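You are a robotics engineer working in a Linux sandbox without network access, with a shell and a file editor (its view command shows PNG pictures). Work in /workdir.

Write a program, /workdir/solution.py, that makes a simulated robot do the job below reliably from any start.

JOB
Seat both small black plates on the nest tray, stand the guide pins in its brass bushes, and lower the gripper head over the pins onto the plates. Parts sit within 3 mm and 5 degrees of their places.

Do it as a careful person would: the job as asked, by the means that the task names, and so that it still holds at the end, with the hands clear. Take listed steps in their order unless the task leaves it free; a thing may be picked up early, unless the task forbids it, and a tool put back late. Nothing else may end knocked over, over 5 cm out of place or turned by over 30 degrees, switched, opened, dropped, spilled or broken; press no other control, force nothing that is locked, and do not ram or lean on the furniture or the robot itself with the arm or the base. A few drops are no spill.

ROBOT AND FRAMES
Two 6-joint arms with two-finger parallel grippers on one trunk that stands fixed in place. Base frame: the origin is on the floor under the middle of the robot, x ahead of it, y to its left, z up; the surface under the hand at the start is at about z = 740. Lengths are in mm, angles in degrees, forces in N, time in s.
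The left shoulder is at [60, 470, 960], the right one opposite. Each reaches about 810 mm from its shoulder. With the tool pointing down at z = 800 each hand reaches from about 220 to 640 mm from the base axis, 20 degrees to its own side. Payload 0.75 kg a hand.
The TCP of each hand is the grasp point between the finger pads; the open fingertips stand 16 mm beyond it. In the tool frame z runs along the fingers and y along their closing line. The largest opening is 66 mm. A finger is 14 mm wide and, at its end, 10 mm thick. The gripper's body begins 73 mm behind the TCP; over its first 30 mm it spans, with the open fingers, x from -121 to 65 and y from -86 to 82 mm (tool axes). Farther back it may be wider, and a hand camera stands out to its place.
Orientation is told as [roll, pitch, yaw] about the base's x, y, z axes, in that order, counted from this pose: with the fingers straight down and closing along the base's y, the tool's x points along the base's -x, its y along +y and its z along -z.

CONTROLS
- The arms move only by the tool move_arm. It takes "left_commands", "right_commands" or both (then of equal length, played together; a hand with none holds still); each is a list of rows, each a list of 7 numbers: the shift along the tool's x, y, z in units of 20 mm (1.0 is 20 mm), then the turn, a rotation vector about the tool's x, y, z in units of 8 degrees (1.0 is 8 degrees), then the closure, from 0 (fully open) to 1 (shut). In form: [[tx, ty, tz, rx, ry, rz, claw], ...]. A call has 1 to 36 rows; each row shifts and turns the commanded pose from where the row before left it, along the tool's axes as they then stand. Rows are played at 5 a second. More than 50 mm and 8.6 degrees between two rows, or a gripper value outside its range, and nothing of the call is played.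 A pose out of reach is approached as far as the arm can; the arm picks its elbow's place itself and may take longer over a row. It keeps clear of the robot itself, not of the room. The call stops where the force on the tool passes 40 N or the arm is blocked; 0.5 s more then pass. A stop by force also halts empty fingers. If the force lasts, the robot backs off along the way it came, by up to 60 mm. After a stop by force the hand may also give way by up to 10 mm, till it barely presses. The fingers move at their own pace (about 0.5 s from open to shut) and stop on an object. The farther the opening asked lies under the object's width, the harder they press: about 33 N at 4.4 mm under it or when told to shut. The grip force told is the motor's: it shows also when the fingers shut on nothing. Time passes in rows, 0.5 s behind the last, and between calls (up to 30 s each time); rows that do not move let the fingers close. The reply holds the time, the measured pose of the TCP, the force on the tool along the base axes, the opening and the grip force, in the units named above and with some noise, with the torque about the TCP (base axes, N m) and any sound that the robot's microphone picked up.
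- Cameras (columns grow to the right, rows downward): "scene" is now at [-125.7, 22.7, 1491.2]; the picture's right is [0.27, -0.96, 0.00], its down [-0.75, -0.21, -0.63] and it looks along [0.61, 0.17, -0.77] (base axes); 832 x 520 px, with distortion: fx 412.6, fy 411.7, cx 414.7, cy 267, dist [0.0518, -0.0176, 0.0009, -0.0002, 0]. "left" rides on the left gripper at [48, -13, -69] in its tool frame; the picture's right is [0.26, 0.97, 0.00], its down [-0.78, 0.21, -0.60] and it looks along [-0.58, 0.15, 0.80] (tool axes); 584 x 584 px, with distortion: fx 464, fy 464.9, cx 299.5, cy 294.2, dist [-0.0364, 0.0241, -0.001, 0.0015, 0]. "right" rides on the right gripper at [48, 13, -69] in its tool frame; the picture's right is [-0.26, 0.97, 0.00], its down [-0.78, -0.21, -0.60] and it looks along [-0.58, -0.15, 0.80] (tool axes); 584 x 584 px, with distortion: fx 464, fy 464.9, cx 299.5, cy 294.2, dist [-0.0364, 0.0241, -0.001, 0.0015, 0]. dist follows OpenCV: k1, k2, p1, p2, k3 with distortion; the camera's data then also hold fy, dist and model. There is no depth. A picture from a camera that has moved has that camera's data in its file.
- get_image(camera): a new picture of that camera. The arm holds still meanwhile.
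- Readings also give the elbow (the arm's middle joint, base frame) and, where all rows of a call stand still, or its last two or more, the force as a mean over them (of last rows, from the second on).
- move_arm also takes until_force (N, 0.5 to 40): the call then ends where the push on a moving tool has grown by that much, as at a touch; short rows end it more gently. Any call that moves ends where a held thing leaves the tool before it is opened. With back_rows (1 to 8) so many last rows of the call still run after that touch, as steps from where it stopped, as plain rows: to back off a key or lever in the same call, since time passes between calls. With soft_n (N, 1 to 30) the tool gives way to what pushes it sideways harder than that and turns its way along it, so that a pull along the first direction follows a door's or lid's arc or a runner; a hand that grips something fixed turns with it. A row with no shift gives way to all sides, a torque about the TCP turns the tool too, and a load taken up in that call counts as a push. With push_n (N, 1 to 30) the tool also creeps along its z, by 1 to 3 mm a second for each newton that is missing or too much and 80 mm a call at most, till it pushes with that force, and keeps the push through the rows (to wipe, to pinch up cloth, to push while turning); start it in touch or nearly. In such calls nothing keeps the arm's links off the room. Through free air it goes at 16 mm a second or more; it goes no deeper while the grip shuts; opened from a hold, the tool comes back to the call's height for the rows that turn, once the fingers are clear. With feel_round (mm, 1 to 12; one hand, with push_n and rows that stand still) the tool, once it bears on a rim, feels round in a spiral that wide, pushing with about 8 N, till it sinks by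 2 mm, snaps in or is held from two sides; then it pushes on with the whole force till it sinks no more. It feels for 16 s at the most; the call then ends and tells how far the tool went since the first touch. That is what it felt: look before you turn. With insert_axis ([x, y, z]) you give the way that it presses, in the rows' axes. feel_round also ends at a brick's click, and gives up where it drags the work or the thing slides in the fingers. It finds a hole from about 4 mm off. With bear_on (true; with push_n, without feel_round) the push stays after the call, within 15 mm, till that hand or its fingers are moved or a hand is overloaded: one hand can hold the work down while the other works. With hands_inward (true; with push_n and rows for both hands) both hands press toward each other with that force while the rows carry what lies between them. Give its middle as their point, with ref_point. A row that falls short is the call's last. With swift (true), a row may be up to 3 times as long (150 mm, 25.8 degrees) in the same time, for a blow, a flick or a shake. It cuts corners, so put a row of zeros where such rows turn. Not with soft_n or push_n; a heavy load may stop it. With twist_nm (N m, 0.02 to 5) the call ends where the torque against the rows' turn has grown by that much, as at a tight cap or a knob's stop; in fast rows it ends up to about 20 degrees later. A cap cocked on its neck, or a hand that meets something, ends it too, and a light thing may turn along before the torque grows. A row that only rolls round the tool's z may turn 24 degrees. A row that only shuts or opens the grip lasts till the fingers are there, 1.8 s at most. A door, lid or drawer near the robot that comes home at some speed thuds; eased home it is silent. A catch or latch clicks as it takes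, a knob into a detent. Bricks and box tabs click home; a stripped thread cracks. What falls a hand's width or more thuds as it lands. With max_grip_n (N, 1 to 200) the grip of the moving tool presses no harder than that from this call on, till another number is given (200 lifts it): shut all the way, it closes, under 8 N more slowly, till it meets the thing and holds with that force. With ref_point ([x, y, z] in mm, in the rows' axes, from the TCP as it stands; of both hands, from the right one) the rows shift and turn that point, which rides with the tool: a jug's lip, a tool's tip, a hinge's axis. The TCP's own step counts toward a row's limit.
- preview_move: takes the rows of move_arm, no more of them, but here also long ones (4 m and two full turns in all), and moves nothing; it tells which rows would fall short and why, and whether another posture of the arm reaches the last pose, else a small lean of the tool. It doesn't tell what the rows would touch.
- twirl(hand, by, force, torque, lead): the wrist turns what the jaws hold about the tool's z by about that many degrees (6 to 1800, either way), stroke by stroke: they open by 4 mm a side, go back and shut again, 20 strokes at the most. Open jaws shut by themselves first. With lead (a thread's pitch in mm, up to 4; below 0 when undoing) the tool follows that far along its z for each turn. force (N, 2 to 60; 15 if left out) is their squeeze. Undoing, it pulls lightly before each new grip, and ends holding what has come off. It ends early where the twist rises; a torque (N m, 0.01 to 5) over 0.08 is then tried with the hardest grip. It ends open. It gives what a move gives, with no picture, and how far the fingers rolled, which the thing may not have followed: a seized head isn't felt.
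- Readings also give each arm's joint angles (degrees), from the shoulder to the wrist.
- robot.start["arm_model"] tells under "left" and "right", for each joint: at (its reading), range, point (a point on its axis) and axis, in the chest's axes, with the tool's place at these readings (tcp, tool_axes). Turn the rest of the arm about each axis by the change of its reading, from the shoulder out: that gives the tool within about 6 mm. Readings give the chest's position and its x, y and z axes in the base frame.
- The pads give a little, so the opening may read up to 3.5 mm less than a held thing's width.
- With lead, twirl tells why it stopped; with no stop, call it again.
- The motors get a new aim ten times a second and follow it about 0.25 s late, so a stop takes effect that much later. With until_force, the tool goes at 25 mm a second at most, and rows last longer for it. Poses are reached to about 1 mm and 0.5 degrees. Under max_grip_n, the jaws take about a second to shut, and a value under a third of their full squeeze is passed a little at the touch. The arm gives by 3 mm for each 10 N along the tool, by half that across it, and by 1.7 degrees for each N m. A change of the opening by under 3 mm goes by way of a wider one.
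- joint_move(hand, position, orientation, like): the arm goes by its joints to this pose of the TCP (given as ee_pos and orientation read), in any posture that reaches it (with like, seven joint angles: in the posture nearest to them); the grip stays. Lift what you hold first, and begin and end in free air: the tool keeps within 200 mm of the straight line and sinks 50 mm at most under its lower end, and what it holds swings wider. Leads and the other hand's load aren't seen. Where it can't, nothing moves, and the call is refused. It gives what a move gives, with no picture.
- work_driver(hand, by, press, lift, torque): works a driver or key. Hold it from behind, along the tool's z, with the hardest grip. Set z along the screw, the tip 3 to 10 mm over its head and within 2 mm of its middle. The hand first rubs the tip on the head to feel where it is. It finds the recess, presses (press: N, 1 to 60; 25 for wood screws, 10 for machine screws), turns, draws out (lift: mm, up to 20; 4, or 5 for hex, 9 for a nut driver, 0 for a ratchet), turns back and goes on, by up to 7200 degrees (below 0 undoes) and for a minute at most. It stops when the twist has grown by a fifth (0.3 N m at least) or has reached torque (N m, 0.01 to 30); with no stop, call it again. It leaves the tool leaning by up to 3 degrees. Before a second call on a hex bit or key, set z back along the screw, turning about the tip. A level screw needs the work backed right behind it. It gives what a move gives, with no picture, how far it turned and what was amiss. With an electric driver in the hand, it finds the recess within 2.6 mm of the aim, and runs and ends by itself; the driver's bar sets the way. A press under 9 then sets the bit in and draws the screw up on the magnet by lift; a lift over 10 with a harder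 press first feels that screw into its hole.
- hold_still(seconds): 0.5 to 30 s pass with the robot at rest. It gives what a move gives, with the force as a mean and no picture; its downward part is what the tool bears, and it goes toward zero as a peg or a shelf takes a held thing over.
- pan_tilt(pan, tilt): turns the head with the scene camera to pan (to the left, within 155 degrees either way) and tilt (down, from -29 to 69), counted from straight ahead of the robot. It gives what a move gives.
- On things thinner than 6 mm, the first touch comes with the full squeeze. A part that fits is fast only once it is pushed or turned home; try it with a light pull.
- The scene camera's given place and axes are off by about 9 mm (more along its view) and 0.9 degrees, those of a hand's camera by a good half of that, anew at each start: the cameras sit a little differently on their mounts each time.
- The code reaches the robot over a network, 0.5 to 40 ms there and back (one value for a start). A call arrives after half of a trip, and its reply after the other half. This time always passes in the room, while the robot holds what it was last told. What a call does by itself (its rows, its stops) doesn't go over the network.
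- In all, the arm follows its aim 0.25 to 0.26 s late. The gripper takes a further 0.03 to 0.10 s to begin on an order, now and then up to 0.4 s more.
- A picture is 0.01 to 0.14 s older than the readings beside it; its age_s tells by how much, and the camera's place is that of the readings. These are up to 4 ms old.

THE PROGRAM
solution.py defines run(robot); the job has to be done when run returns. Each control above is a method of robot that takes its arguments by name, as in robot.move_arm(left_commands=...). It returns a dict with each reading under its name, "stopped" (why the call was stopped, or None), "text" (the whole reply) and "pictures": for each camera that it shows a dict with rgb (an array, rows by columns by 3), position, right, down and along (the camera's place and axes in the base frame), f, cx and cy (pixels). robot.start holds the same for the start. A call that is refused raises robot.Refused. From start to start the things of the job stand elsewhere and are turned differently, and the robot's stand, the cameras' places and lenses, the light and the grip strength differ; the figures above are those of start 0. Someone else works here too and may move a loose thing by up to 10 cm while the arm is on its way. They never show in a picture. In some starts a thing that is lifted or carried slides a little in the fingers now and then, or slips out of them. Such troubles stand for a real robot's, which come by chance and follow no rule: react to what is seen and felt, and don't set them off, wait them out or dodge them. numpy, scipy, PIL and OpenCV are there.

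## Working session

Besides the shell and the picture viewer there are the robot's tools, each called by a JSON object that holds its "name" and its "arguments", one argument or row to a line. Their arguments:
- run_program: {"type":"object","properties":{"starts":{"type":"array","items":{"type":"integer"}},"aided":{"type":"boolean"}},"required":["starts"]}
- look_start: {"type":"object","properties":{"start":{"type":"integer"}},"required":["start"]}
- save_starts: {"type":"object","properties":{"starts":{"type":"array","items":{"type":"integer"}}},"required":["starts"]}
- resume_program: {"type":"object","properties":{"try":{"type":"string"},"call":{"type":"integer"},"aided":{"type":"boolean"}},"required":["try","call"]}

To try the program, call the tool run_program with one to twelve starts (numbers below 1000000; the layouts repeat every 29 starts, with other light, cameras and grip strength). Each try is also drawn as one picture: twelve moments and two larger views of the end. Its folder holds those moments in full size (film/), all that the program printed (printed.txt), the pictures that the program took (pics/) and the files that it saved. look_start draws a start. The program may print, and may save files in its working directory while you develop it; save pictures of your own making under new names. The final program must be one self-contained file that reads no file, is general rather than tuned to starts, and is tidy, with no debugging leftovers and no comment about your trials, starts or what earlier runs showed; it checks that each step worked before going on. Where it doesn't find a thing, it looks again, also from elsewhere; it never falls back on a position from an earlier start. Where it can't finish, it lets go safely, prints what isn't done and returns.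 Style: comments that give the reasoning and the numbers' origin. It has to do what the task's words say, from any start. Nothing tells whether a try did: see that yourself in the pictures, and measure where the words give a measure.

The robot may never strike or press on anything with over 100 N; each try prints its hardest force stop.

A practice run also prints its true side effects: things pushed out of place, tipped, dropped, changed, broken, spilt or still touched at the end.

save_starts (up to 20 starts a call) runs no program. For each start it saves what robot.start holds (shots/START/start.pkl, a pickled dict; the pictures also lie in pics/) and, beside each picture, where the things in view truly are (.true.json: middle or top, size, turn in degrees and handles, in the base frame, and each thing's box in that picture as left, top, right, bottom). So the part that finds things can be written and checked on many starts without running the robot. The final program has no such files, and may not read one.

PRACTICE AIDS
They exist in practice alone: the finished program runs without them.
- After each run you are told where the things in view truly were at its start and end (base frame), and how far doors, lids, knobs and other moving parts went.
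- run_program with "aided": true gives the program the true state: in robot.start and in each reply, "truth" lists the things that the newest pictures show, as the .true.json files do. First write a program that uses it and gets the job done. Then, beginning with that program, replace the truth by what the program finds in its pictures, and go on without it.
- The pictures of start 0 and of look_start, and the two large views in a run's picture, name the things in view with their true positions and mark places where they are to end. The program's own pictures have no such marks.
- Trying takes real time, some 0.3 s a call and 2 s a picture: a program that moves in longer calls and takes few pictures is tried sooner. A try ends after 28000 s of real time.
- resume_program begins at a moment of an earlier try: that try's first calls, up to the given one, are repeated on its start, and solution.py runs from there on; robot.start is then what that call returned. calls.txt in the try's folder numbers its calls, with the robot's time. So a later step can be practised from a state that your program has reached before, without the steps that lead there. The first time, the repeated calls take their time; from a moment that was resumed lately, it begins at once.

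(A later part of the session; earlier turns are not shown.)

```bash
cd /workdir && cat src/35_plan.py src/40_cell.py src/dev_rec.py
```

```text
# ---------------------------------------------------------------- choosing a grip, a hand and a way

LIFT = 45.0  # how far a thing goes straight up: out of its hole, and over its neighbours
REGRIP = 6.0  # what it counts, beside the costs of grips and stances, to put a thing down and take it anew


class Grip:
    """A way to hold a shape: the tool's pose in its frame, the width between the pads, and a cost.

    A rough grip only serves to fetch a thing that no good one can reach.
    """

    def __init__(self, shape, T, width, cost=0.0, rough=False):
        self.shape, self.pose, self.width, self.cost, self.rough = shape, T, width, cost, rough
        points = carry(inverse(T), shape.cloud)
        between = (np.abs(points[:, :2]) < (20, 45)).all(1)
        self.overlap = FINGERTIP + 5 - points[between, 2].min(initial=FINGERTIP)  # back so far, the tips are clear of it
        self.approach = self.overlap + 35  # and from here the hand has a last look

    def fits(self):
        hand = np.vstack([HAND_POINTS, finger_points(self.width + 8)])
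        return all(self.shape.distance(carry(self.pose @ shift(0, 0, -back), hand)) > 1.5 for back in (0, 10, 20, 30))


def tips_at(point, axes, depth=0.0):
    """The tool's pose with the middle of the fingertips at point, or by depth past it."""
    return shift(point) @ axes @ shift(0, 0, depth - FINGERTIP)


def tips_down_to(along, height, lean, skew=0):
    """The same for a hand that leans along x, with the pads' lower corner at a height."""
    tilt = np.radians(lean)
    return tips_at((along + PAD * np.tan(tilt), 0, height + PAD * abs(np.sin(tilt))), tool_axes(skew, lean))


def askew(width, skew):
    """The opening that it takes to hold something of this width at an angle."""
    return width / np.cos(np.radians(skew)) + 2 * PAD * abs(np.tan(np.radians(skew)))


def plate_grips():
    """Across the plate, down to its underside, or past that where there is room.

    Far off the hand has to lean the way that the arm points, and so may have to take a plate askew.
    """
    for lean, along, height in itertools.product((0, 12, 24, 34, 43, -12, -24, -33, -40), range(-32, 33, 16), (0.5, -4, 2.5)):
        yield Grip(PLATE, tips_down_to(along, height, lean), 46, (lean / 25) ** 2 + (along / 20) ** 2 + max(height + 1, 0) ** 2 / 8)
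    for lean, along, skew in itertools.product((24, 34, 43, -33, -40), range(-32, 33, 8), (-24, -16, -8, 8, 16, 24)):
        cost = 4 + (lean / 25) ** 2 + (along / 20) ** 2 + (skew / 8) ** 2
        yield Grip(PLATE, tips_down_to(along, 0.5, lean, skew), askew(46, skew), cost, True)


def pin_grips():
    """From above and deep, which holds it in line. Only a pin that lies is taken at a slant by the very tips."""
    for lean, height in itertools.product((0, 12, 24, 36, -12, -24, -36), (48, 62, 76)):
        yield Grip(PIN, tips_at((0, 0, height), tool_axes(0, lean), 14), 12, (lean / 25) ** 2 + (height - 48) / 14)
    for lean in (50, 60, 70, 90, -50, -60, -70, -90):
        yield Grip(PIN, tips_at((0, 0, 52), tool_axes(0, lean), 1), 12, 3 + (lean / 40) ** 2)


def head_grips():
    """By its block: across the beam or, as is needed to stand it up when it lies on its side, along the beam.

    Far off it is taken by its knob, from any side. If it lies there, the hand leans along the beam and
    takes it from knob to beam, above the hoses, or at worst by a bush.
    """
    for lean in (0, 12, 24, 34, 44, -12, -24, -34, -44):
        yield Grip(HEAD, tips_at((0, 0, GRIP_Z), tool_axes(0, lean), 12), 40, (lean / 25) ** 2)
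    for lean in (0, 15, 30, 45, 52, 60, 75, 90, -15, -30, -45, -52, -60, -75, -90):
        yield Grip(HEAD, tips_at((0, 0, GRIP_Z + 7), tool_axes(90, lean), 10), 44, 1 + (lean / 40) ** 2)
    for lean in (105, 120, 130, -105, -120, -130):
        yield Grip(HEAD, tips_at((0, 0, GRIP_Z + 7), tool_axes(90, lean), 2), 44, (lean / 45) ** 2, True)
    for spin, lean in itertools.product(range(0, 180, 20), (20, 30, 40, -20, -30, -40)):
        yield Grip(HEAD, turn(0, 0, spin) @ tips_down_to(-3 * np.sign(lean), 82, lean), 34, 12 + (lean / 30) ** 2, True)
    for side, lean in itertools.product((turn(90, 0, 0), turn(-90, 0, 0)), (0, 15, 30, 38, 45, 50, -15, -30, -38, -45)):
        yield Grip(HEAD, shift(0, 0, 62.4) @ side @ tips_down_to(0, 3, lean), 57, 3 + (lean / 30) ** 2, True)
        for skew in (-24, -16, -8, 0, 8, 16, 24):
            T = shift(0, 0, 43.8) @ side @ tips_down_to(-(BUSH_Y - 5) * np.sign(lean or 1), -11, lean, skew)
            yield Grip(HEAD, T, askew(20, skew), 25 + (lean / 30) ** 2 + (skew / 12) ** 2, True)


GRIPS = {shape: list(filter(Grip.fits, grips))
         for shape, grips in ((PLATE, plate_grips()), (PIN, pin_grips()), (HEAD, head_grips()))}
# The turns that leave a shape as it is.
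SYMMETRIES = {PLATE: [turn(0, 0, 0), turn(0, 0, 180)], HEAD: [turn(0, 0, 0), turn(0, 0, 180)],
              PIN: [end @ turn(0, 0, spin) for end in (np.eye(4), shift(0, 0, PIN_LENGTH) @ turn(180, 0, 0))
                    for spin in range(0, 360, 15)]}
# Room beside each finger, and beside that to the next thing, with what each pair costs.
FINGER_ROOM = [(8, 6, 0.0), (6, 4, 0.5), (4.5, 2, 1.5), (3.5, 0, 4.0)]


class Stance:
    """An arm that holds a thing at one pose in one grip, as it is picked up or put down."""

    def __init__(self, arm, grip, T, opening, cost):
        self.arm, self.grip, self.pose, self.opening, self.cost = arm, grip, T, opening, cost


def stance(arm, grip, T, relief):
    """The stance, if the hand can come in along its fingers and go straight up from there; else None."""
    tool = T @ grip.pose
    if tool[2, 2] > -0.3:
        return None
    path = []
    for back, up in ((0, 0), (grip.approach, 0), (0, LIFT), (0, 1.5 * LIFT)):
        path.append(arm.solve(pose(tool[:3, :3], tool[:3, 3] - back * tool[:3, 2] + up * UP)))
        if path[-1] is None or np.abs(path[-1] - path[0]).max() > 50:
            return None
    for beside, margin, cost in FINGER_ROOM:
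        opening = min(grip.width + 2 * beside, OPENING)
        if relief.clearance(carry(tool, finger_points(opening)), margin) > -1:  # the tips may brush what it lies on
            break
    else:
        return None
    body = min(relief.clearance(arm_points(arm, q, HAND_POINTS), 8) for q in path[:2])
    # A stretched arm is less exact, a straight wrist has to swing round, and no joint should be near its end.
    least, most = np.min(path, 0), np.abs(path).max(0)
    strain = [(45 - least[2]) / 10, (35 - least[4]) / 10, (most[1] - 64) / 3, (most[5] - 145) / 15, (most[3] - 50) / 30,
              (20 - body) / 12, (arm.moment(path[0], WEIGHTS[grip.shape]) - 1.1) / 0.08]
    return Stance(arm, grip, T, opening, cost + np.sum(np.maximum(strain, 0) ** 2)) if body > 5 else None


def stances(T, relief, holds):
    """For each hold (an arm and a grip) that works on a thing at T, its best stance."""
    best = {}
    for arm, grip in holds:
        options = [stance(arm, grip, T @ same, relief) for same in SYMMETRIES[grip.shape]]
        if any(options):
            best[arm, grip] = min(filter(None, options), key=lambda option: option.cost)
    return best


class Plan:
    """The cheapest way to bring a shape to a goal, with new grips on the way where no one grip serves both ends."""

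    def __init__(self, shape, goal, arms, others, tray):
        self.shape, self.goal, self.others, self.tray = shape, goal, others, tray
        self.relief = Relief(others, furniture(tray))
        self.holds = list(itertools.product(arms, GRIPS[shape]))
        self.direct = True  # whether the thing may go straight to the goal

    def free_spots(self):
        """Poses where the thing can be left: on the bench, or a plate also across the tray's bosses or the rest's ribs."""
        props = Relief([thing for thing in self.others if self.shape is PLATE and thing.shape in (TRAY, REST)])
        rests = {PLATE: [resting(PLATE, 4)], PIN: [resting(PIN, 6, 0, 90)],
                 HEAD: [resting(HEAD, 45.4), resting(HEAD, 20, 90), resting(HEAD, 20, -90)]}[self.shape]
        for x, y, yaw, rest in itertools.product(range(-32, 300, 32), range(-256, 161, 32), range(0, 180, 30), rests):
            T = shift(*self.tray.pose[:2, 3] + (x, y), 0) @ turn(0, 0, yaw) @ rest
            rim, points = carry(T, self.shape.points), carry(T, self.shape.cloud)
            ground = props.under(rim, 0)
            borne = rim[ground > ground.max() - 0.5] - carry(T, self.shape.middle)
            firm = ground.max() == TABLE or all((borne @ about_z(a)[:, 0]).max() > 13 for a in np.arange(0, 6.3, 0.2))
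            points[:, 2] = ground.max() + np.maximum(points[:, 2] - TABLE - 10, 0)  # what overhangs does so by 10 mm
            if firm and points[:, 0].min() > self.tray.pose[0, 3] - 85 and self.relief.clearance(points, 10) > -0.5:
                yield shift(0, 0, ground.max() - TABLE) @ T

    def spots(self):
        """The free spots, cheapest first, each after what it costs to get from there to the goal."""
        holds = [hold for hold in self.holds if not hold[1].rough][::3 if self.shape is PLATE else 1]  # enough to judge by
        onward = {hold: put.cost for hold, put in stances(self.goal, self.relief, holds).items()}
        tables = [(T, stances(T, self.relief, holds)) for T in self.free_spots()]
        for _ in range(2):
            costs = [REGRIP + gap(T, self.goal)[0] / 300
                     + min((hold[1].cost + pick.cost + onward.get(hold, np.inf) for hold, pick in table.items()), default=np.inf)
                     for T, table in tables]
            for cost, (_, table) in zip(costs, tables):
                for hold, put in table.items():
                    onward[hold] = min(onward.get(hold, np.inf), put.cost + cost)
        return sorted(((cost, T) for cost, (T, _) in zip(costs, tables) if cost < np.inf), key=lambda spot: spot[0])

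    def put(self, hold, limit=np.inf, regrip=True):
        """The best stance to put the thing down in, with the cost of all that follows; None if none is under limit."""
        best = stances(self.goal, self.relief, [hold]).get(hold) if self.direct and not hold[1].rough else None
        if best:
            best.final, limit = True, min(limit, best.cost)
        for cost, T in self.spots if regrip and limit > REGRIP + 1 else ():
            if cost >= limit:
                break
            put = stances(T, self.relief, [hold]).get(hold)
            if put and put.cost + cost < limit:
                best = put
                best.final, best.cost = False, put.cost + cost
                limit = best.cost
        return best if best and best.cost <= limit else None

    def pick(self, T, regrip=True):
        """The cost of the whole way from the pose T, and the stance to pick the thing up in."""
        picks = sorted(stances(T, self.relief, self.holds).values(), key=lambda pick: pick.grip.cost + pick.cost)
        least, best = np.inf, None
        for further in (False, True) if regrip else (False,):
            for pick in picks:
                cost = pick.grip.cost + pick.cost
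                put = self.put((pick.arm, pick.grip), least - cost, further) if cost < least else None
                if put:
                    least, best = cost + put.cost, pick
        return least, best


# ---------------------------------------------------------------- looking, and calibrating on the tray

# Out to the sides, where an idle arm is out of the other's way and of the scene camera's.
PARKED = {"left": shift(330, 520, 1020) @ tool_axes(10), "right": shift(330, -520, 1020) @ tool_axes(-10)}
# Things may have been moved unseen, so an empty hand travels above the tallest of them, a standing pin.
HEADROOM = 120.0
# The tray is seen from these sides: azimuth from the arm's own, lean, distance.
TRAY_VIEWS = [(-140, -30, 300), (-35, -5, 210), (0, 20, 250), (35, 10, 420), (70, -20, 330), (140, -35, 360)]
# From the tray's middle: spots whose views overlap on the mat behind and to the right of it.
SURVEY_SPOTS = {"left": [(130, 50), (300, 40), (280, -60), (150, -140), (30, -200)],
                "right": [(230, -140), (230, -260), (110, -300), (0, -280)]}
WORK_AREA = np.array([(-90, -460, -4), (440, 220, 96)])
COUNTS = {HEAD: 1, PLATE: 2, CASE: 2, BLOCK: 1, REST: 1, STAND: 1, PIN: 2}
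# The share of its edges that a thing shows at least where it truly is. A pin mirrors what is round it.
FAIR_SCORE = {PLATE: 0.7, PIN: 0.45, HEAD: 0.62, **{shape: 0.65 for shape in (CASE, BLOCK, REST, STAND)}}


class Cell:
    """The robot, and what it knows of the bench."""

    def __init__(self, robot):
        self.robot = robot
        self.arms = {side: Arm(robot, side) for side in SHOULDER}
        self.tray, self.things = None, []

    def relief(self, without=None):
        return Relief(self.others(without), furniture(self.tray))

    def picture(self, arm):
        arm.rest()
        view = View(self.robot.get_image(camera=arm.side)["pictures"][arm.side], np.eye(4))
        view.arm, view.reading, view.width = arm, arm.reading, arm.width
        return self.aim(view)

    @staticmethod
    def aim(view):
        """Give a hand's view its camera pose and finger mask from the arm's present calibration."""
        view.camera = view.arm.eye(view.reading)
        view.uncover()
        for finger in fingers(view.width)[0].solids:
            view.cover(carry(inverse(view.arm.mount), finger.corners))
        return view

    def travel(self, arm, goal):
        """Move a hand to a pose by a free way. A load is carried low, so that it can't fall far."""
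        for other in self.arms.values():
            if other is not arm and gap(other.tool, PARKED[other.side])[0] > 80 and goal is not PARKED[arm.side]:
                self.travel(other, PARKED[other.side])
        end = arm.solve(goal, slack=8)
        way = None if end is None else route(arm, arm.q, end, self.relief(), 0 if arm.load else HEADROOM)
        if way is None:
            raise Mishap("the %s arm finds no free way" % arm.side)
        for q in way:
            if not arm.swing(q):
                raise Mishap("the %s arm was stopped on its way: %s" % (arm.side, arm.reply["stopped"]))

    def viewpoint(self, arm, target, distance, azimuth, lean):
        """The free tool pose nearest to these wishes that shows target clear of the fingers."""
        relief, cloud = self.relief(), np.vstack([HAND_POINTS, finger_points(OPENING)])
        sight = carry(pose(arm.mount[:3, :3]), unit(np.array([0, -0.22, 1])))
        azimuth += heading(target - SHOULDER[arm.side])
        wishes = itertools.product(range(-180, 180, 10), range(-45, 46, 5), (1, 1.2, 1.5, 1.9))
        for spin, tilt, far in sorted(wishes, key=lambda w: 0.3 * abs(w[0]) + abs(w[1] - lean) + 100 * w[2]):
            axes = tool_axes(azimuth + spin, tilt)
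            T = shift(target - carry(axes, arm.mount[:3, 3] + sight * distance * far)) @ axes
            q = arm.solve(T)
            if q is not None and abs(q[3]) < 60 and q[2] > 32 and relief.clearance(arm_points(arm, q, cloud), 24, HEADROOM) > 25:
                return T
        return None

    def look(self, arm, target, distance, azimuth=0.0, lean=-10.0):
        """A list with the hand's view of target; empty if it can't be seen from anywhere."""
        T = self.viewpoint(arm, np.array(target, float), distance, azimuth, lean)
        if T is None:
            return []
        self.travel(arm, T)
        return [self.picture(arm)]

    def find_tray(self):
        """Find the tray roughly with the scene camera, which is up to 3 cm off on the bench."""
        for pan, tilt in ((3, 50), (20, 55), (-15, 55), (10, 42)):
            self.robot.pan_tilt(pan=pan, tilt=tilt)
            shot = self.robot.get_image(camera="scene")["pictures"]["scene"]
            axes = Rotation.from_matrix(np.array([shot["right"], shot["down"], shot["along"]]).T).as_matrix()
            view = View(shot, pose(axes, shot["position"]))
            edges = EdgeMap([view], (220, -300, TABLE - 12), (620, 400, TABLE + 52))
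            guesses = edges.search(TRAY, [shift(0, 0, TABLE + dz) for dz in (-16, 0, 16)], 5, yaws=(-90, 90))
            best = max((refine(guess, [view], (4, 2.5), (15, 15, 15, 2, 2, 5)) for guess in guesses),
                       key=lambda thing: thing.score)
            if best.score > 0.55:
                eye, middle = view.camera[:3, 3], best.middle
                place = eye + (middle - eye) * (TABLE + TRAY.middle[2] - eye[2]) / (middle[2] - eye[2])
                self.tray = Thing(TRAY, shift(*place[:2], TABLE) @ turn(0, 0, heading(best.pose[:3, 0])))
                return
        raise GiveUp("the nest tray was not found")

    def sight_tray(self, view):
        """The camera's pose in the tray's frame, and its covariance; None if the tray doesn't show well."""
        middle, yaw = self.tray.middle, heading(self.tray.pose[:3, 0])
        edges = EdgeMap([view], middle - (70, 70, 45), middle + (70, 70, 65))
        guesses = edges.search(TRAY, [shift(0, 0, TABLE + dz) for dz in range(-40, 41, 8)], 3, (yaw - 10, yaw + 12))
        fits = [refine(guess, [view], (12, 6, 3, 2), (20, 20, 20, 5, 5, 5)) for guess in guesses]
        best = max(fits, key=lambda thing: thing.score, default=None)
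        if best is None or best.score < 0.7 or best.support < 150:
            return None
        _, covariance = fit(TRAY, [view], lambda x: [inverse(view.camera @ nudge(x)) @ best.pose],
                            (20, 20, 20, 5, 5, 5), (2,))
        return inverse(best.pose) @ view.camera, covariance

    def sight_fingers(self, arm, views):
        """The camera's mount as the open fingers show it, and its covariance."""
        bare = [copy.copy(view) for view in views]
        for view in bare:
            view.uncover()
        shape = fingers(np.mean([view.width for view in views]))[1]
        x, covariance = fit(shape, bare, lambda x: [inverse(arm.mount @ nudge(x))] * len(bare),
                            (4, 4, 4, 0.5, 0.5, 0.5), (20, 10, 5, 2.5))
        return arm.mount @ nudge(x), covariance

    def adjust(self, sightings, mounts):
        """Solve for the arms' errors and the tray's pose, which lies flat on the bench."""
        spread = np.r_[20, 20, 0.3, 0.02, 0.02, 2, Linkage.ERRORS, Linkage.ERRORS]
        noise = np.diag([0.4, 0.4, 0.4, 0.08, 0.08, 0.08]) ** 2  # readings come in tenths of a degree
        level = shift(*self.tray.pose[:2, 3], TABLE) @ turn(0, 0, heading(self.tray.pose[:3, 0]))

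        def weighed(seen, covariance, expected):
            miss = np.linalg.solve(np.linalg.cholesky(covariance + noise), numbers(inverse(seen) @ expected))
            return miss / (1 + miss @ miss / 25) ** 0.35  # a sighting that is far out counts little

        def misses(x):
            self.tray = Thing(TRAY, level @ nudge(x[:6]))
            for arm, errors in zip(self.arms.values(), x[6:].reshape(2, -1)):
                arm.tune(errors)
            return np.concatenate(
                [weighed(self.tray.pose @ camera, covariance, arm.eye(reading))
                 for arm, reading, camera, covariance in sightings]
                + [weighed(*mounts[arm], arm.mount) for arm in mounts] + [x / spread])

        guess = np.concatenate([np.zeros(6)] + [arm.errors for arm in self.arms.values()])
        misses(least_squares(misses, guess, x_scale=spread, ftol=1e-4).x)

    def calibrate(self):
        """See the tray from several sides with each hand. Returns the views."""
        views, sightings, mounts = [], [], {}
        for arm in self.arms.values():
            own, seen = [], 0
            for attempt, (azimuth, lean, distance) in enumerate(TRAY_VIEWS * 2):
                if attempt >= len(TRAY_VIEWS) and seen >= 5:
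                    break
                for view in self.look(arm, self.tray.middle, distance, azimuth + 20 * (attempt // 6), lean):
                    own.append(view)
                    sighting = self.sight_tray(view)
                    if sighting:
                        seen += 1
                        sightings.append((arm, view.reading, *sighting))
                        self.adjust(sightings, mounts)
            if seen < 3:
                raise GiveUp("the %s hand's camera doesn't see the tray well enough" % arm.side)
            mounts[arm] = self.sight_fingers(arm, own)
            self.adjust(sightings, mounts)
            views += own + self.overlook(arm)
        return [self.aim(view) for view in views]

    def overlook(self, arm, azimuth=0.0):
        """Views of the work area on the arm's side.

        The camera looks ahead of the fingers, so far spots are seen steeply only with the hand turned round.
        """
        views = []
        for i, spot in enumerate(SURVEY_SPOTS[arm.side]):
            target = self.tray.pose[:3, 3] + (*spot, 0)
            far = np.linalg.norm((target - SHOULDER[arm.side])[:2]) > 560
            views += self.look(arm, target, 370, azimuth + (-1) ** i * (150 if far else 25), -35 if far else -15)
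        return views

    def of(self, shape):
        return [thing for thing in self.things if thing.shape is shape]

    def others(self, thing):
        return [other for other in self.things + [self.tray] if other is not thing]

    def survey(self, views):
        """Bring the list of things up to date: check the known ones in these views, and seek the rest."""
        for thing in list(self.things):
            if showing(thing, views):
                found = refine(thing, showing(thing, views), (8, 4, 2), (3, 3, 2, 2, 2, 3), self.others(thing))
                note('  check', thing.shape.name, found.score, found.support, numbers(inverse(thing.pose) @ found.pose))  # DEV
                if found.score < FAIR_SCORE[thing.shape] - 0.1 and found.support > 40:
                    self.things.remove(thing)
                elif found.support > 40 and np.linalg.norm(found.corners - thing.corners, axis=1).max() > 3:
                    thing.pose = found.pose
        edges = EdgeMap(views, *(self.tray.pose[:3, 3] + WORK_AREA))
        for thing in self.others(None):
            edges.erase(thing)
        for rests in (RESTS, ODD_RESTS):
            for shape in [shape for shape in COUNTS if shape in rests]:
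                while len(self.of(shape)) < COUNTS[shape]:
                    found = self.find_at_home(shape, views) or find(shape, rests[shape], edges, views, self.others(None))
                    if found is None:
                        break
                    note('  found', shape.name, found.score, found.middle, numbers(found.pose)[3:], truth(shape.name, found.middle))  # DEV
                    self.things.append(found)
                    edges.erase(found)

    def find_at_home(self, shape, views):
        """A part not yet known that is in its place on the tray, or a pin in the block; else None."""
        homes = [self.tray.pose @ place for place in PLACES.get(shape, ())]
        homes += [block.pose @ shift(x, 0, PIN_FLOOR) for block in self.of(BLOCK) for x in (-PIN_X, PIN_X) if shape is PIN]
        for home in homes:
            part = Thing(shape, home)
            if showing(part, views) and all(np.linalg.norm(part.middle - known.middle) > 15 for known in self.of(shape)):
                part = refine(part, showing(part, views), (4, 2), (1, 1, 1, 1, 1, 1), self.others(None))
                note('  home?', shape.name, part.score, part.support, part.middle)  # DEV
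                if part.score > FAIR_SCORE[shape]:
                    return part
        return None

    def missing(self):
        return [shape.name for shape in PLACES if len(self.of(shape)) < COUNTS[shape]]

    def search(self, views):
        """Survey these views, and as long as a part is missing look the whole bench over from new sides."""
        self.survey(views)
        for azimuth in (0, 60, -60):
            if self.missing():
                for arm in self.arms.values():
                    views = views + self.look(arm, self.tray.middle, 380, azimuth) + self.overlook(arm, azimuth + 15)
                self.survey(views)

    def look_round(self, arm, spot):
        """Find out anew what lies round a spot on the bench."""
        spot = (*spot[:2], TABLE + 20)
        self.search([view for azimuth, lean in ((-35, -15), (35, -15), (150, -30))
                     for view in self.look(arm, spot, 340, azimuth, lean)])


# ---- DEV ONLY
import pickle as _pickle, time as _time, traceback as _tb
np.set_printoptions(suppress=True,precision=1,linewidth=170)
_R=[None]; _EV=[]; _CELL=[]
_init=Cell.__init__
def _i(s,*a): _init(s,*a); _CELL.append(s)
Cell.__init__=_i
def note(*a):
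    with open('log.txt','a') as f: print('[%d]'%(len(_R[0].log)-1 if _R[0] else 0),*[('%.2f'%x if isinstance(x,(float,np.floating)) else x) for x in a],file=f)
def keep(tag,view,things):
    "remember a view with the things fitted in it"
    _EV.append((tag,len(_R[0].log)-1,view.rgb,view.focal,view.centre,view.clear,view.camera,[(t.shape.name,t.pose) for t in things]))
def truth(name,near):
    for n,k,r in _R[0].log[::-1]:
        if 'truth' in r and (n=='get_image'):
            c=[t for t in r['truth'] if name in t['name'] and t['name']!='pin block' and 'centre' in t]
            if not c: return None
            t=min(c,key=lambda t:np.linalg.norm(np.array(t['centre'])-near)); return t['centre'],t['yaw'],t['tilt']
class Rec:
    def __init__(s,robot): s.r=robot; s.start=robot.start; s.Refused=robot.Refused; s.log=[('start',{},robot.start)]
    def __getattr__(s,n):
        def f(**k):
            r=getattr(s.r,n)(**k); s.log.append((n,k,r))
            if r.get('stopped'): note('STOPPED',r['stopped'][11:75])
            return r
        return f
_run=run
def run(robot):
    r=_R[0]=Rec(robot)
    try: _run(r)
    except Exception: note('CRASH',_tb.format_exc()); print('CRASH',_tb.format_exc()[-150:])
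    if _CELL and _CELL[0].tray: _pickle.dump((_CELL[0].tray.pose,{s:a.errors for s,a in _CELL[0].arms.items()}),open('cal.pkl','wb'))
    _pickle.dump(r.log,open('rec.pkl','wb')); _pickle.dump(_EV,open('ev.pkl','wb'))
    print('calls',len(r.log),'pics',sum(l[0]=='get_image' for l in r.log),'cpu',round(_time.process_time()))
```

```bash
cd /workdir && cat runs/023_start0/log.txt | cut -c1-220; echo ------; cat runs/023_start6/log.txt | cut -c1-220 | head -120
```

```text
[73]   home? head 0.14 1250 [318.4 189.3 820.8]
[73]   found head 0.86 [571.1 252.5 792.8] [  -0.2   -0.1 -120.9] ([567.0, 254.0, 793.0], 59.0, 0)
[73]   home? plate 0.44 740 [319.5 221.2 770.4]
[73]   home? plate 0.46 740 [318.7 157.4 771.2]
[73]   found plate 0.89 [567.2  61.  743.1] [ 0.6  0.  -8.8] ([563.0, 62.0, 744.0], -99.0, 0)
[73]   home? plate 0.44 740 [319.5 221.2 770.4]
[73]   home? plate 0.46 740 [318.7 157.4 771.2]
[73]   found plate 0.88 [ 348.1 -114.8  750.7] [ 15.1  21.6 109.4] ([345.0, -114.0, 752.0], -159.0, 22)
[73]   found case 0.96 [ 443.6 -155.6  747.1] [ 0.2 -0.  88.1] ([440.0, -155.0, 748.0], -92.0, 0)
[73]   found case 0.90 [ 304.7 -176.4  746.9] [   0.     0.1 -106.3] ([301.0, -176.0, 748.0], -106.0, 0)
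[73]   found pin block 0.84 [305.5  20.3 751.8] [-0.1  0.1 -1.5] None
[73]   found rest 0.95 [459.2  64.1 746.7] [  0.   -0.1 -90.1] ([455.0, 65.0, 748.0], -90.0, 0)
[73]   found stand 0.89 [560.7 192.4 760. ] [ -0.1   0.1 -90.2] None
[73]   home? pin 0.26 292 [319.3 273.3 800.7]
[73]   home? pin 0.28 300 [318.4 106.2 801. ]
[73]   home? pin 0.76 295 [280.7  20.4 791.6]
[73]   found pin 0.76 [280.7  20.4 791.6] [-0.8  0.2 -1.5] ([277.0, 21.0, 792.0], -91.0, 0)
[73]   home? pin 0.26 292 [319.3 273.3 800.7]
[73]   home? pin 0.28 300 [318.4 106.2 801. ]
[73]   home? pin 0.72 300 [330.7  19.3 791.6]
[73]   found pin 0.72 [330.7  19.3 791.6] [ 0.1 -0.3 -1.5] ([327.0, 20.0, 792.0], -91.0, 0)
[73] PLAN plate 0 inf None
[73] PLAN plate 1 inf None
[73] PLAN plate 0 1.23 ('left', 46, 24, 62)
[79] hover plate 0.96 112 moved [-0.6 -0.8  0.3] ([563.0, 62.0, 744.0], -99.0, 0)
[81] down [ 0.  -1.3  0.3 -0.2 -0.1 -0. ] [-6.5  6.4  1.5]
[82] shut 45.00 [-1.7  0.6  2.1]
[85] held 0.89 0.89 117 w 45.00 [ 0.7  0.2  0.2 -0.1  0.1 -0.1] [567.1  56.8 786.8] ([563.0, 59.0, 787.0], -99.0, 0)
[85] PUT True 0.00 63.00 [ 0. 32. 32.]
[90] held 0.90 0.90 118 w 45.00 [-0.1 -0.  -0.   0.  -0.   0. ] [320.  222.4 792.2] ([316.0, 223.0, 792.0], 90.0, 0)
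[90] tray 0.85 34 [ 0.3  0.   0.2 -0.  -0.  -0.1]
[91] near [-0.1  0.3  7.1  0.1  0.  -0. ] [-1.9  1.9  2.3]
[92] STOPPED row 4 (left hand): the force on the tool changed by as much as w
[92] down [-0.   0.1 -0.1 -0.   0.1  0. ] [-1.6  1.   0.6]
[96] tray 0.87 114 [ 0.5 -0.4  0.2  0.  -0.1 -0.1]
[96] after 0.92 114 [-0.3  0.  -0.2] tilt 0.20 True ([315.0, 222.0, 772.0], 90.0, 0)
[96] PLAN plate 0 inf None
------
[72]   home? head 0.10 1247 [361.6  90.4 822. ]
[72]   found head 0.88 [532.1 187.4 784.1] [  -0.2    0.1 -111.9] ([535.0, 187.0, 785.0], -112.0, 0)
[72]   home? plate 0.47 736 [363.1 123.  769.7]
[72]   home? plate 0.46 736 [363.2  58.3 769.3]
[72]   found plate 0.90 [ 526.8 -159.6  742.3] [ 1.3  0.4 11.6] ([530.0, -160.0, 744.0], 102.0, 0)
[72]   home? plate 0.47 736 [363.1 123.  769.7]
[72]   home? plate 0.46 736 [363.2  58.3 769.3]
[72]   found plate 0.80 [ 339.7 -209.   752.4] [-5.6  9.8 90.1] ([343.0, -209.0, 753.0], 0.0, 11)
[72]   found case 0.98 [ 486.6 -254.6  747.2] [ 0.2  0.1 88.1] ([490.0, -255.0, 748.0], -92.0, 0)
[72]   found case 0.97 [ 333.3 -289.2  747.7] [  0.   -0.  109.3] ([337.0, -289.0, 748.0], -70.0, 0)
[72]   found pin block 0.86 [347.8 -80.5 751.9] [-0.3  0.1  5.2] None
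[72]   found rest 0.95 [501.6 -34.2 746.2] [ -0.    0.1 -90.1] ([505.0, -35.0, 748.0], -90.0, 0)
[72]   found stand 0.94 [602.2  95.8 758.9] [ -0.1   0.1 -90. ] None
[72]   home? pin 0.22 273 [362.6 174.2 800.7]
[72]   home? pin 0.14 300 [361.9   6.4 800.7]
[72]   home? pin 0.81 300 [323.  -82.5 792.3]
[72]   found pin 0.81 [323.  -82.5 792.3] [0.3 0.6 5.2] ([326.0, -83.0, 792.0], -85.0, 0)
[72]   home? pin 0.22 273 [362.6 174.2 800.7]
[72]   home? pin 0.14 300 [361.9   6.4 800.7]
[72]   home? pin 0.75 300 [372.8 -78.2 792. ]
[72]   found pin 0.75 [372.8 -78.2 792. ] [-0.5  0.1  5.2] ([376.0, -78.0, 792.0], -85.0, 0)
[72] PLAN plate 0 8.26 ('right', 46, 12, 62)
[77] hover plate 0.95 147 moved [0.  0.3 1.7] ([530.0, -160.0, 744.0], 102.0, 0)
[81] down [-0.5  0.8  0.5  0.2  0.1 -0.1] [-3.9 -3.   2.5]
[82] shut 0.00 [-3.2 -2.   1.3]
[84] MISHAP the fingers didn't get hold of the plate
[98]   check head 0.84 249 [-1.  -0.8  0.3 -0.   0.1 -0.1]
[98]   check plate 0.05 444 [ 3.3 -5.   0.1 -0.1  0.  -4. ]
[98]   check plate 0.72 148 [ 0.2  0.9 -0.   1.7  0.7  0.2]
[98]   check case 0.97 229 [ 0.1  0.1 -1.1  0.7  0.2 -0.1]
[98]   check case 0.84 27 [ 0.4  0.8 -0.4  0.1  0.2  0.1]
[98]   check pin block 0.91 92 [-1.1  1.4 -0.8  0.9  0.5  0.1]
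[98]   check rest 0.99 644 [-0.7  0.5  0.  -0.1 -0.1 -0. ]
[98]   check stand 0.94 150 [-1.4  0.1 -0.3 -0.2  0.1  0. ]
[98]   check pin 0.88 60 [ 0.1 -0.3  0.3 -0.1 -0.3 -0. ]
[98]   check pin 0.76 91 [ 0.7 -0.5 -0.4 -0.4 -0.8  0. ]
[98]   found plate 0.89 [ 447.8 -169.8  742.6] [  -2.8    0.3 -168.3] ([451.0, -171.0, 744.0], 102.0, 0)
[98] PLAN plate 1 1.08 ('right', 46, 3, 62)
[103] hover plate 0.88 148 moved [0.  0.9 0.8] ([343.0, -209.0, 753.0], 0.0, 11)
[107] down [-0.1  0.1 -0.6 -0.1  0.1  0. ] [0.8 0.8 1.7]
[108] shut 45.40 [-0.9  0.2  4.4]
[111] held 0.85 0.85 125 w 45.40 [-0.5  0.1  0.1 -0.5  0.   0.3] [ 339.6 -207.3  797.6] ([343.0, -208.0, 797.0], 0.0, 11)
[111] PUT True 0.75 59.40 [ -0. -32.  32.]
[116] held 0.90 0.90 125 w 45.40 [ 0.   0.  -0.  -0.  -0.1 -0. ] [363.8  58.9 791. ] ([366.0, 58.0, 791.0], -90.0, 0)
[116] tray 0.82 91 [-0.   0.1  0.2 -0.1  0.  -0.1]
[119] near [0.1 0.6 6.8 0.1 0.  0. ] [-1.9 -7.8  0.8]
[120] down [ 0.5  0.5  0.9  0.2 -0.2  0. ] [-1.  -1.4  7.6]
[121] STOPPED row 2 (right hand): the force on the tool changed by as much as 
[121] down [ 0.8  0.3 -0.   0.1 -0.2 -0.1] [1.7 5.2 4.9]
[125] tray 0.88 125 [ 0.5  0.2  1.1 -0.1  0.1 -0. ]
[125] after 0.90 148 [ 0.3  0.2 -0.3] tilt 0.14 True ([365.0, 58.0, 772.0], -90.0, 0)
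[125] CLEAR pin True
[131] hover pin 0.83 60 moved [ 0.8 -0.2  0.2] ([326.0, -83.0, 792.0], -85.0, 0)
[135] down [ 1.1  0.5  0.1 -0.  -0.4  0.2] [-2.4 -2.6  1.5]
[136] shut 10.90 [-1.9 -1.5  1.3]
[139] held 0.85 0.85 48 w 10.80 [ 0.2  0.3  0.4  0.3 -0.8  0.3] [325.6 -81.5 836.4] ([327.0, -82.0, 836.0], -84.0, 1)
[139] PUT False 12.56 28.80 [ 224. -224.    6.]
[143] held 0.78 0.78 49 w 10.80 [ 0.3  0.1 -0.4  0.   0.3  0.1] [ 582.6 -136.5  772.8] ([586.0, -137.0, 773.0], 0.0, 90)
[143] tray 0.69 11 [-0.1  0.1  0.8  0.1 -0.   0. ]
[152] near [ 0.5  0.5 10.6  0.2 -0.3  0.1] [-3.9 -1.   0.8]
[153] down [ 1.9  1.3  0.9  0.4 -0.5  0. ] [-6.3 -3.8  3.9]
[154] down [ 1.8  1.6  0.7  0.5 -0.3 -0.1] [3.6 0.6 5.3]
[158] tray 0.38 3 [-0.1  0.   0.2  0.  -0.   0. ]
[158] after 0.38 72 [-0.9  0.3 -1. ] tilt 0.60 False ([596.0, -134.0, 746.0], -2.0, 90)
[158] MISHAP the pin isn't where it was put
[171]   check case 0.95 179 [ 0.3  0.3 -0.8  0.3  0.1 -0. ]
[171]   check case 0.91 52 [ 1.1  0.8 -1.1  0.2  0.2  0.2]
[171]   check pin block 0.93 89 [-1.6  2.4 -0.9  1.   0.7  0.3]
[171]   check rest 0.96 159 [-1.1  0.5 -0.2  0.1 -0.2 -0. ]
[171]   check stand 0.86 168 [-1.3  0.2  0.1  0.1 -0.   0.1]
[171]   check pin 0.72 62 [ 0.4  0.8  0.4  0.2 -0.3  0. ]
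[171]   check plate 0.88 315 [-0.  -0.1 -0.2  0.5  2.1 -0.2]
[171]   check pin 0.64 240 [ 1.2 -4.2  2.9 -1.2 -1.2  0. ]
[171] CLEAR pin True
[176] hover pin 0.87 62 moved [0.9 0.3 0.6] ([376.0, -79.0, 792.0], -85.0, 0)
[181] down [-1.2  0.3 -1.1 -0.3  0.3 -0.2] [0.2 0.6 1.5]
[182] shut 10.70 [2.8 1.  2.4]
[185] held 0.85 0.85 49 w 11.00 [0.4 0.3 1.1 0.2 0.1 0.3] [373.7 -77.7 834.6] ([376.0, -78.0, 834.0], -86.0, 1)
[185] PUT False 12.61 29.00 [ 192. -256.    6.]
[189] held 0.85 0.85 50 w 11.00 [ 0.4  0.  -0.5  0.1  0.1  0.1] [ 557.1 -166.7  779.4] ([560.0, -166.0, 779.0], 0.0, 90)
[189] tray 0.60 50 [-0.2 -0.1  0.2  0.1 -0.   0. ]
[190] near [-0.3  0.1  8.9  0.   0.  -0.1] [-1.9 -0.8  2. ]
[191] down [-0.2  1.   0.6  0.3  0.1 -0. ] [-5.8 -2.4  3.9]
[192] down [ 1.1  1.2  0.7  0.6 -0.1 -0.1] [-6.5 -2.5  7.4]
[196] tray 0.62 8 [ 0.   0.1  0.5 -0.  -0.   0. ]
[196] after 0.64 72 [-2.9 -0.3 -1.4] tilt 0.80 False ([554.0, -164.0, 746.0], 0.0, 90)
[196] CLEAR pin True
[202] hover pin 0.63 73 moved [ 3.  -1.   0.1] ([596.0, -134.0, 746.0], -2.0, 90)
[207] down [-1.2 -0.5 -1.4 -0.1  0.   0.2] [2.9 0.4 4.7]
[208] shut 10.70 [ 0.8 -0.6  4.5]
[212] held 0.57 0.82 44 w 10.70 [-4.2  0.2  1.4  0.5  2.8  0.8] [ 589.7 -133.   793.4] ([592.0, -133.0, 793.0], -2.0, 89)
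[212] MISHAP the pin can't be put down as it is held
[216] held 0.82 0.82 44 w 10.70 [-0.2 -0.1  0.2 -0.1 -0.3 -0.1] [ 589.5 -132.1  814.3] ([592.0, -132.0, 815.0], -2.0, 90)
[216] MISHAP the pin can't be put down as it is held
[220] held 0.72 0.76 41 w 10.70 [-0.8 -0.   0.6 -0.6 -2.6 -1. ] [ 589.2 -130.7  835.7] ([592.0, -132.0, 835.0], -2.0, 90)
[220] MISHAP the pin can't be put down as it is held
[224] held 0.67 0.73 40 w 10.70 [ 0.1  0.4 -1.1 -0.3 -1.3 -0.5] [ 590.7 -131.8  859.7] ([594.0, -133.0, 858.0], -2.0, 89)
[224] MISHAP the pin can't be put down as it is held
[228] held 0.82 0.82 39 w 10.70 [ 0.2  0.2 -0.7 -0.1 -0.2 -0.1] [ 590.4 -131.5  880.9] ([594.0, -132.0, 878.0], -2.0, 90)
[228] MISHAP the pin can't be put down as it is held
[233] held 0.70 0.78 40 w 10.70 [ 0.  -0.3  0.9  0.1  1.1  0.6] [ 591.9 -131.3  901.3] ([595.0, -132.0, 900.0], -2.0, 90)
[233] MISHAP the pin can't be put down as it is held
[237] held 0.73 0.73 40 w 10.70 [ 0.8  0.4 -1.3 -0.1  2.  -0.1] [ 592.4 -133.7  923.7] ([596.0, -133.0, 922.0], -2.0, 89)
[237] MISHAP the pin can't be put down as it is held
[242] held 0.70 0.70 41 w 10.70 [-0.3 -0.4  0.7  0.2 -0.2  0.4] [ 591.8 -131.7  943.1] ([595.0, -133.0, 943.0], -2.0, 89)
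[242] MISHAP the pin can't be put down as it is held
[246] held 0.74 0.74 42 w 10.70 [ 0.1 -0.1  0.3  0.1  0.6  0.2] [ 592.6 -131.9  962.2] ([596.0, -133.0, 962.0], -2.0, 89)
[246] MISHAP the pin can't be put down as it is held
[250] held 0.77 0.77 42 w 10.70 [ 0.1 -0.   0.5 -0.   1.  -0.1] [ 592.  -131.8  981.6] ([594.0, -133.0, 981.0], -2.0, 89)
[250] MISHAP the pin can't be put down as it is held
[253] held 0.74 0.74 42 w 10.70 [-0.1 -0.1 -0.3  0.2 -0.8  0.2] [ 592.1 -131.7  981.6] ([594.0, -133.0, 981.0], -2.0, 89)
[253] MISHAP the pin can't be put down as it is held
[256] held 0.75 0.75 43 w 10.70 [ 0.1 -0.1  0.1  0.1  0.6  0.2] [ 592.2 -131.9  981.3] ([594.0, -133.0, 981.0], -2.0, 89)
[256] MISHAP the pin can't be put down as it is held
[259] held 0.73 0.73 44 w 10.70 [ 0.1 -0.   0.4 -0.1  1.1 -0.1] [ 592.4 -131.9  980. ] ([594.0, -133.0, 980.0], -2.0, 89)
[259] MISHAP the pin can't be put down as it is held
[262] held 0.76 0.76 44 w 10.70 [ 0.  -0.  -0.   0.   0.1  0. ] [ 592.4 -131.9  980. ] ([594.0, -133.0, 980.0], -2.0, 89)
[262] MISHAP the pin can't be put down as it is held
[265] held 0.76 0.76 45 w 10.70 [ 0.  -0.  -0.   0.1  0.1  0.1] [ 592.5 -132.   978.9] ([594.0, -133.0, 979.0], -2.0, 89)
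[265] MISHAP the pin can't be put down as it is held
```

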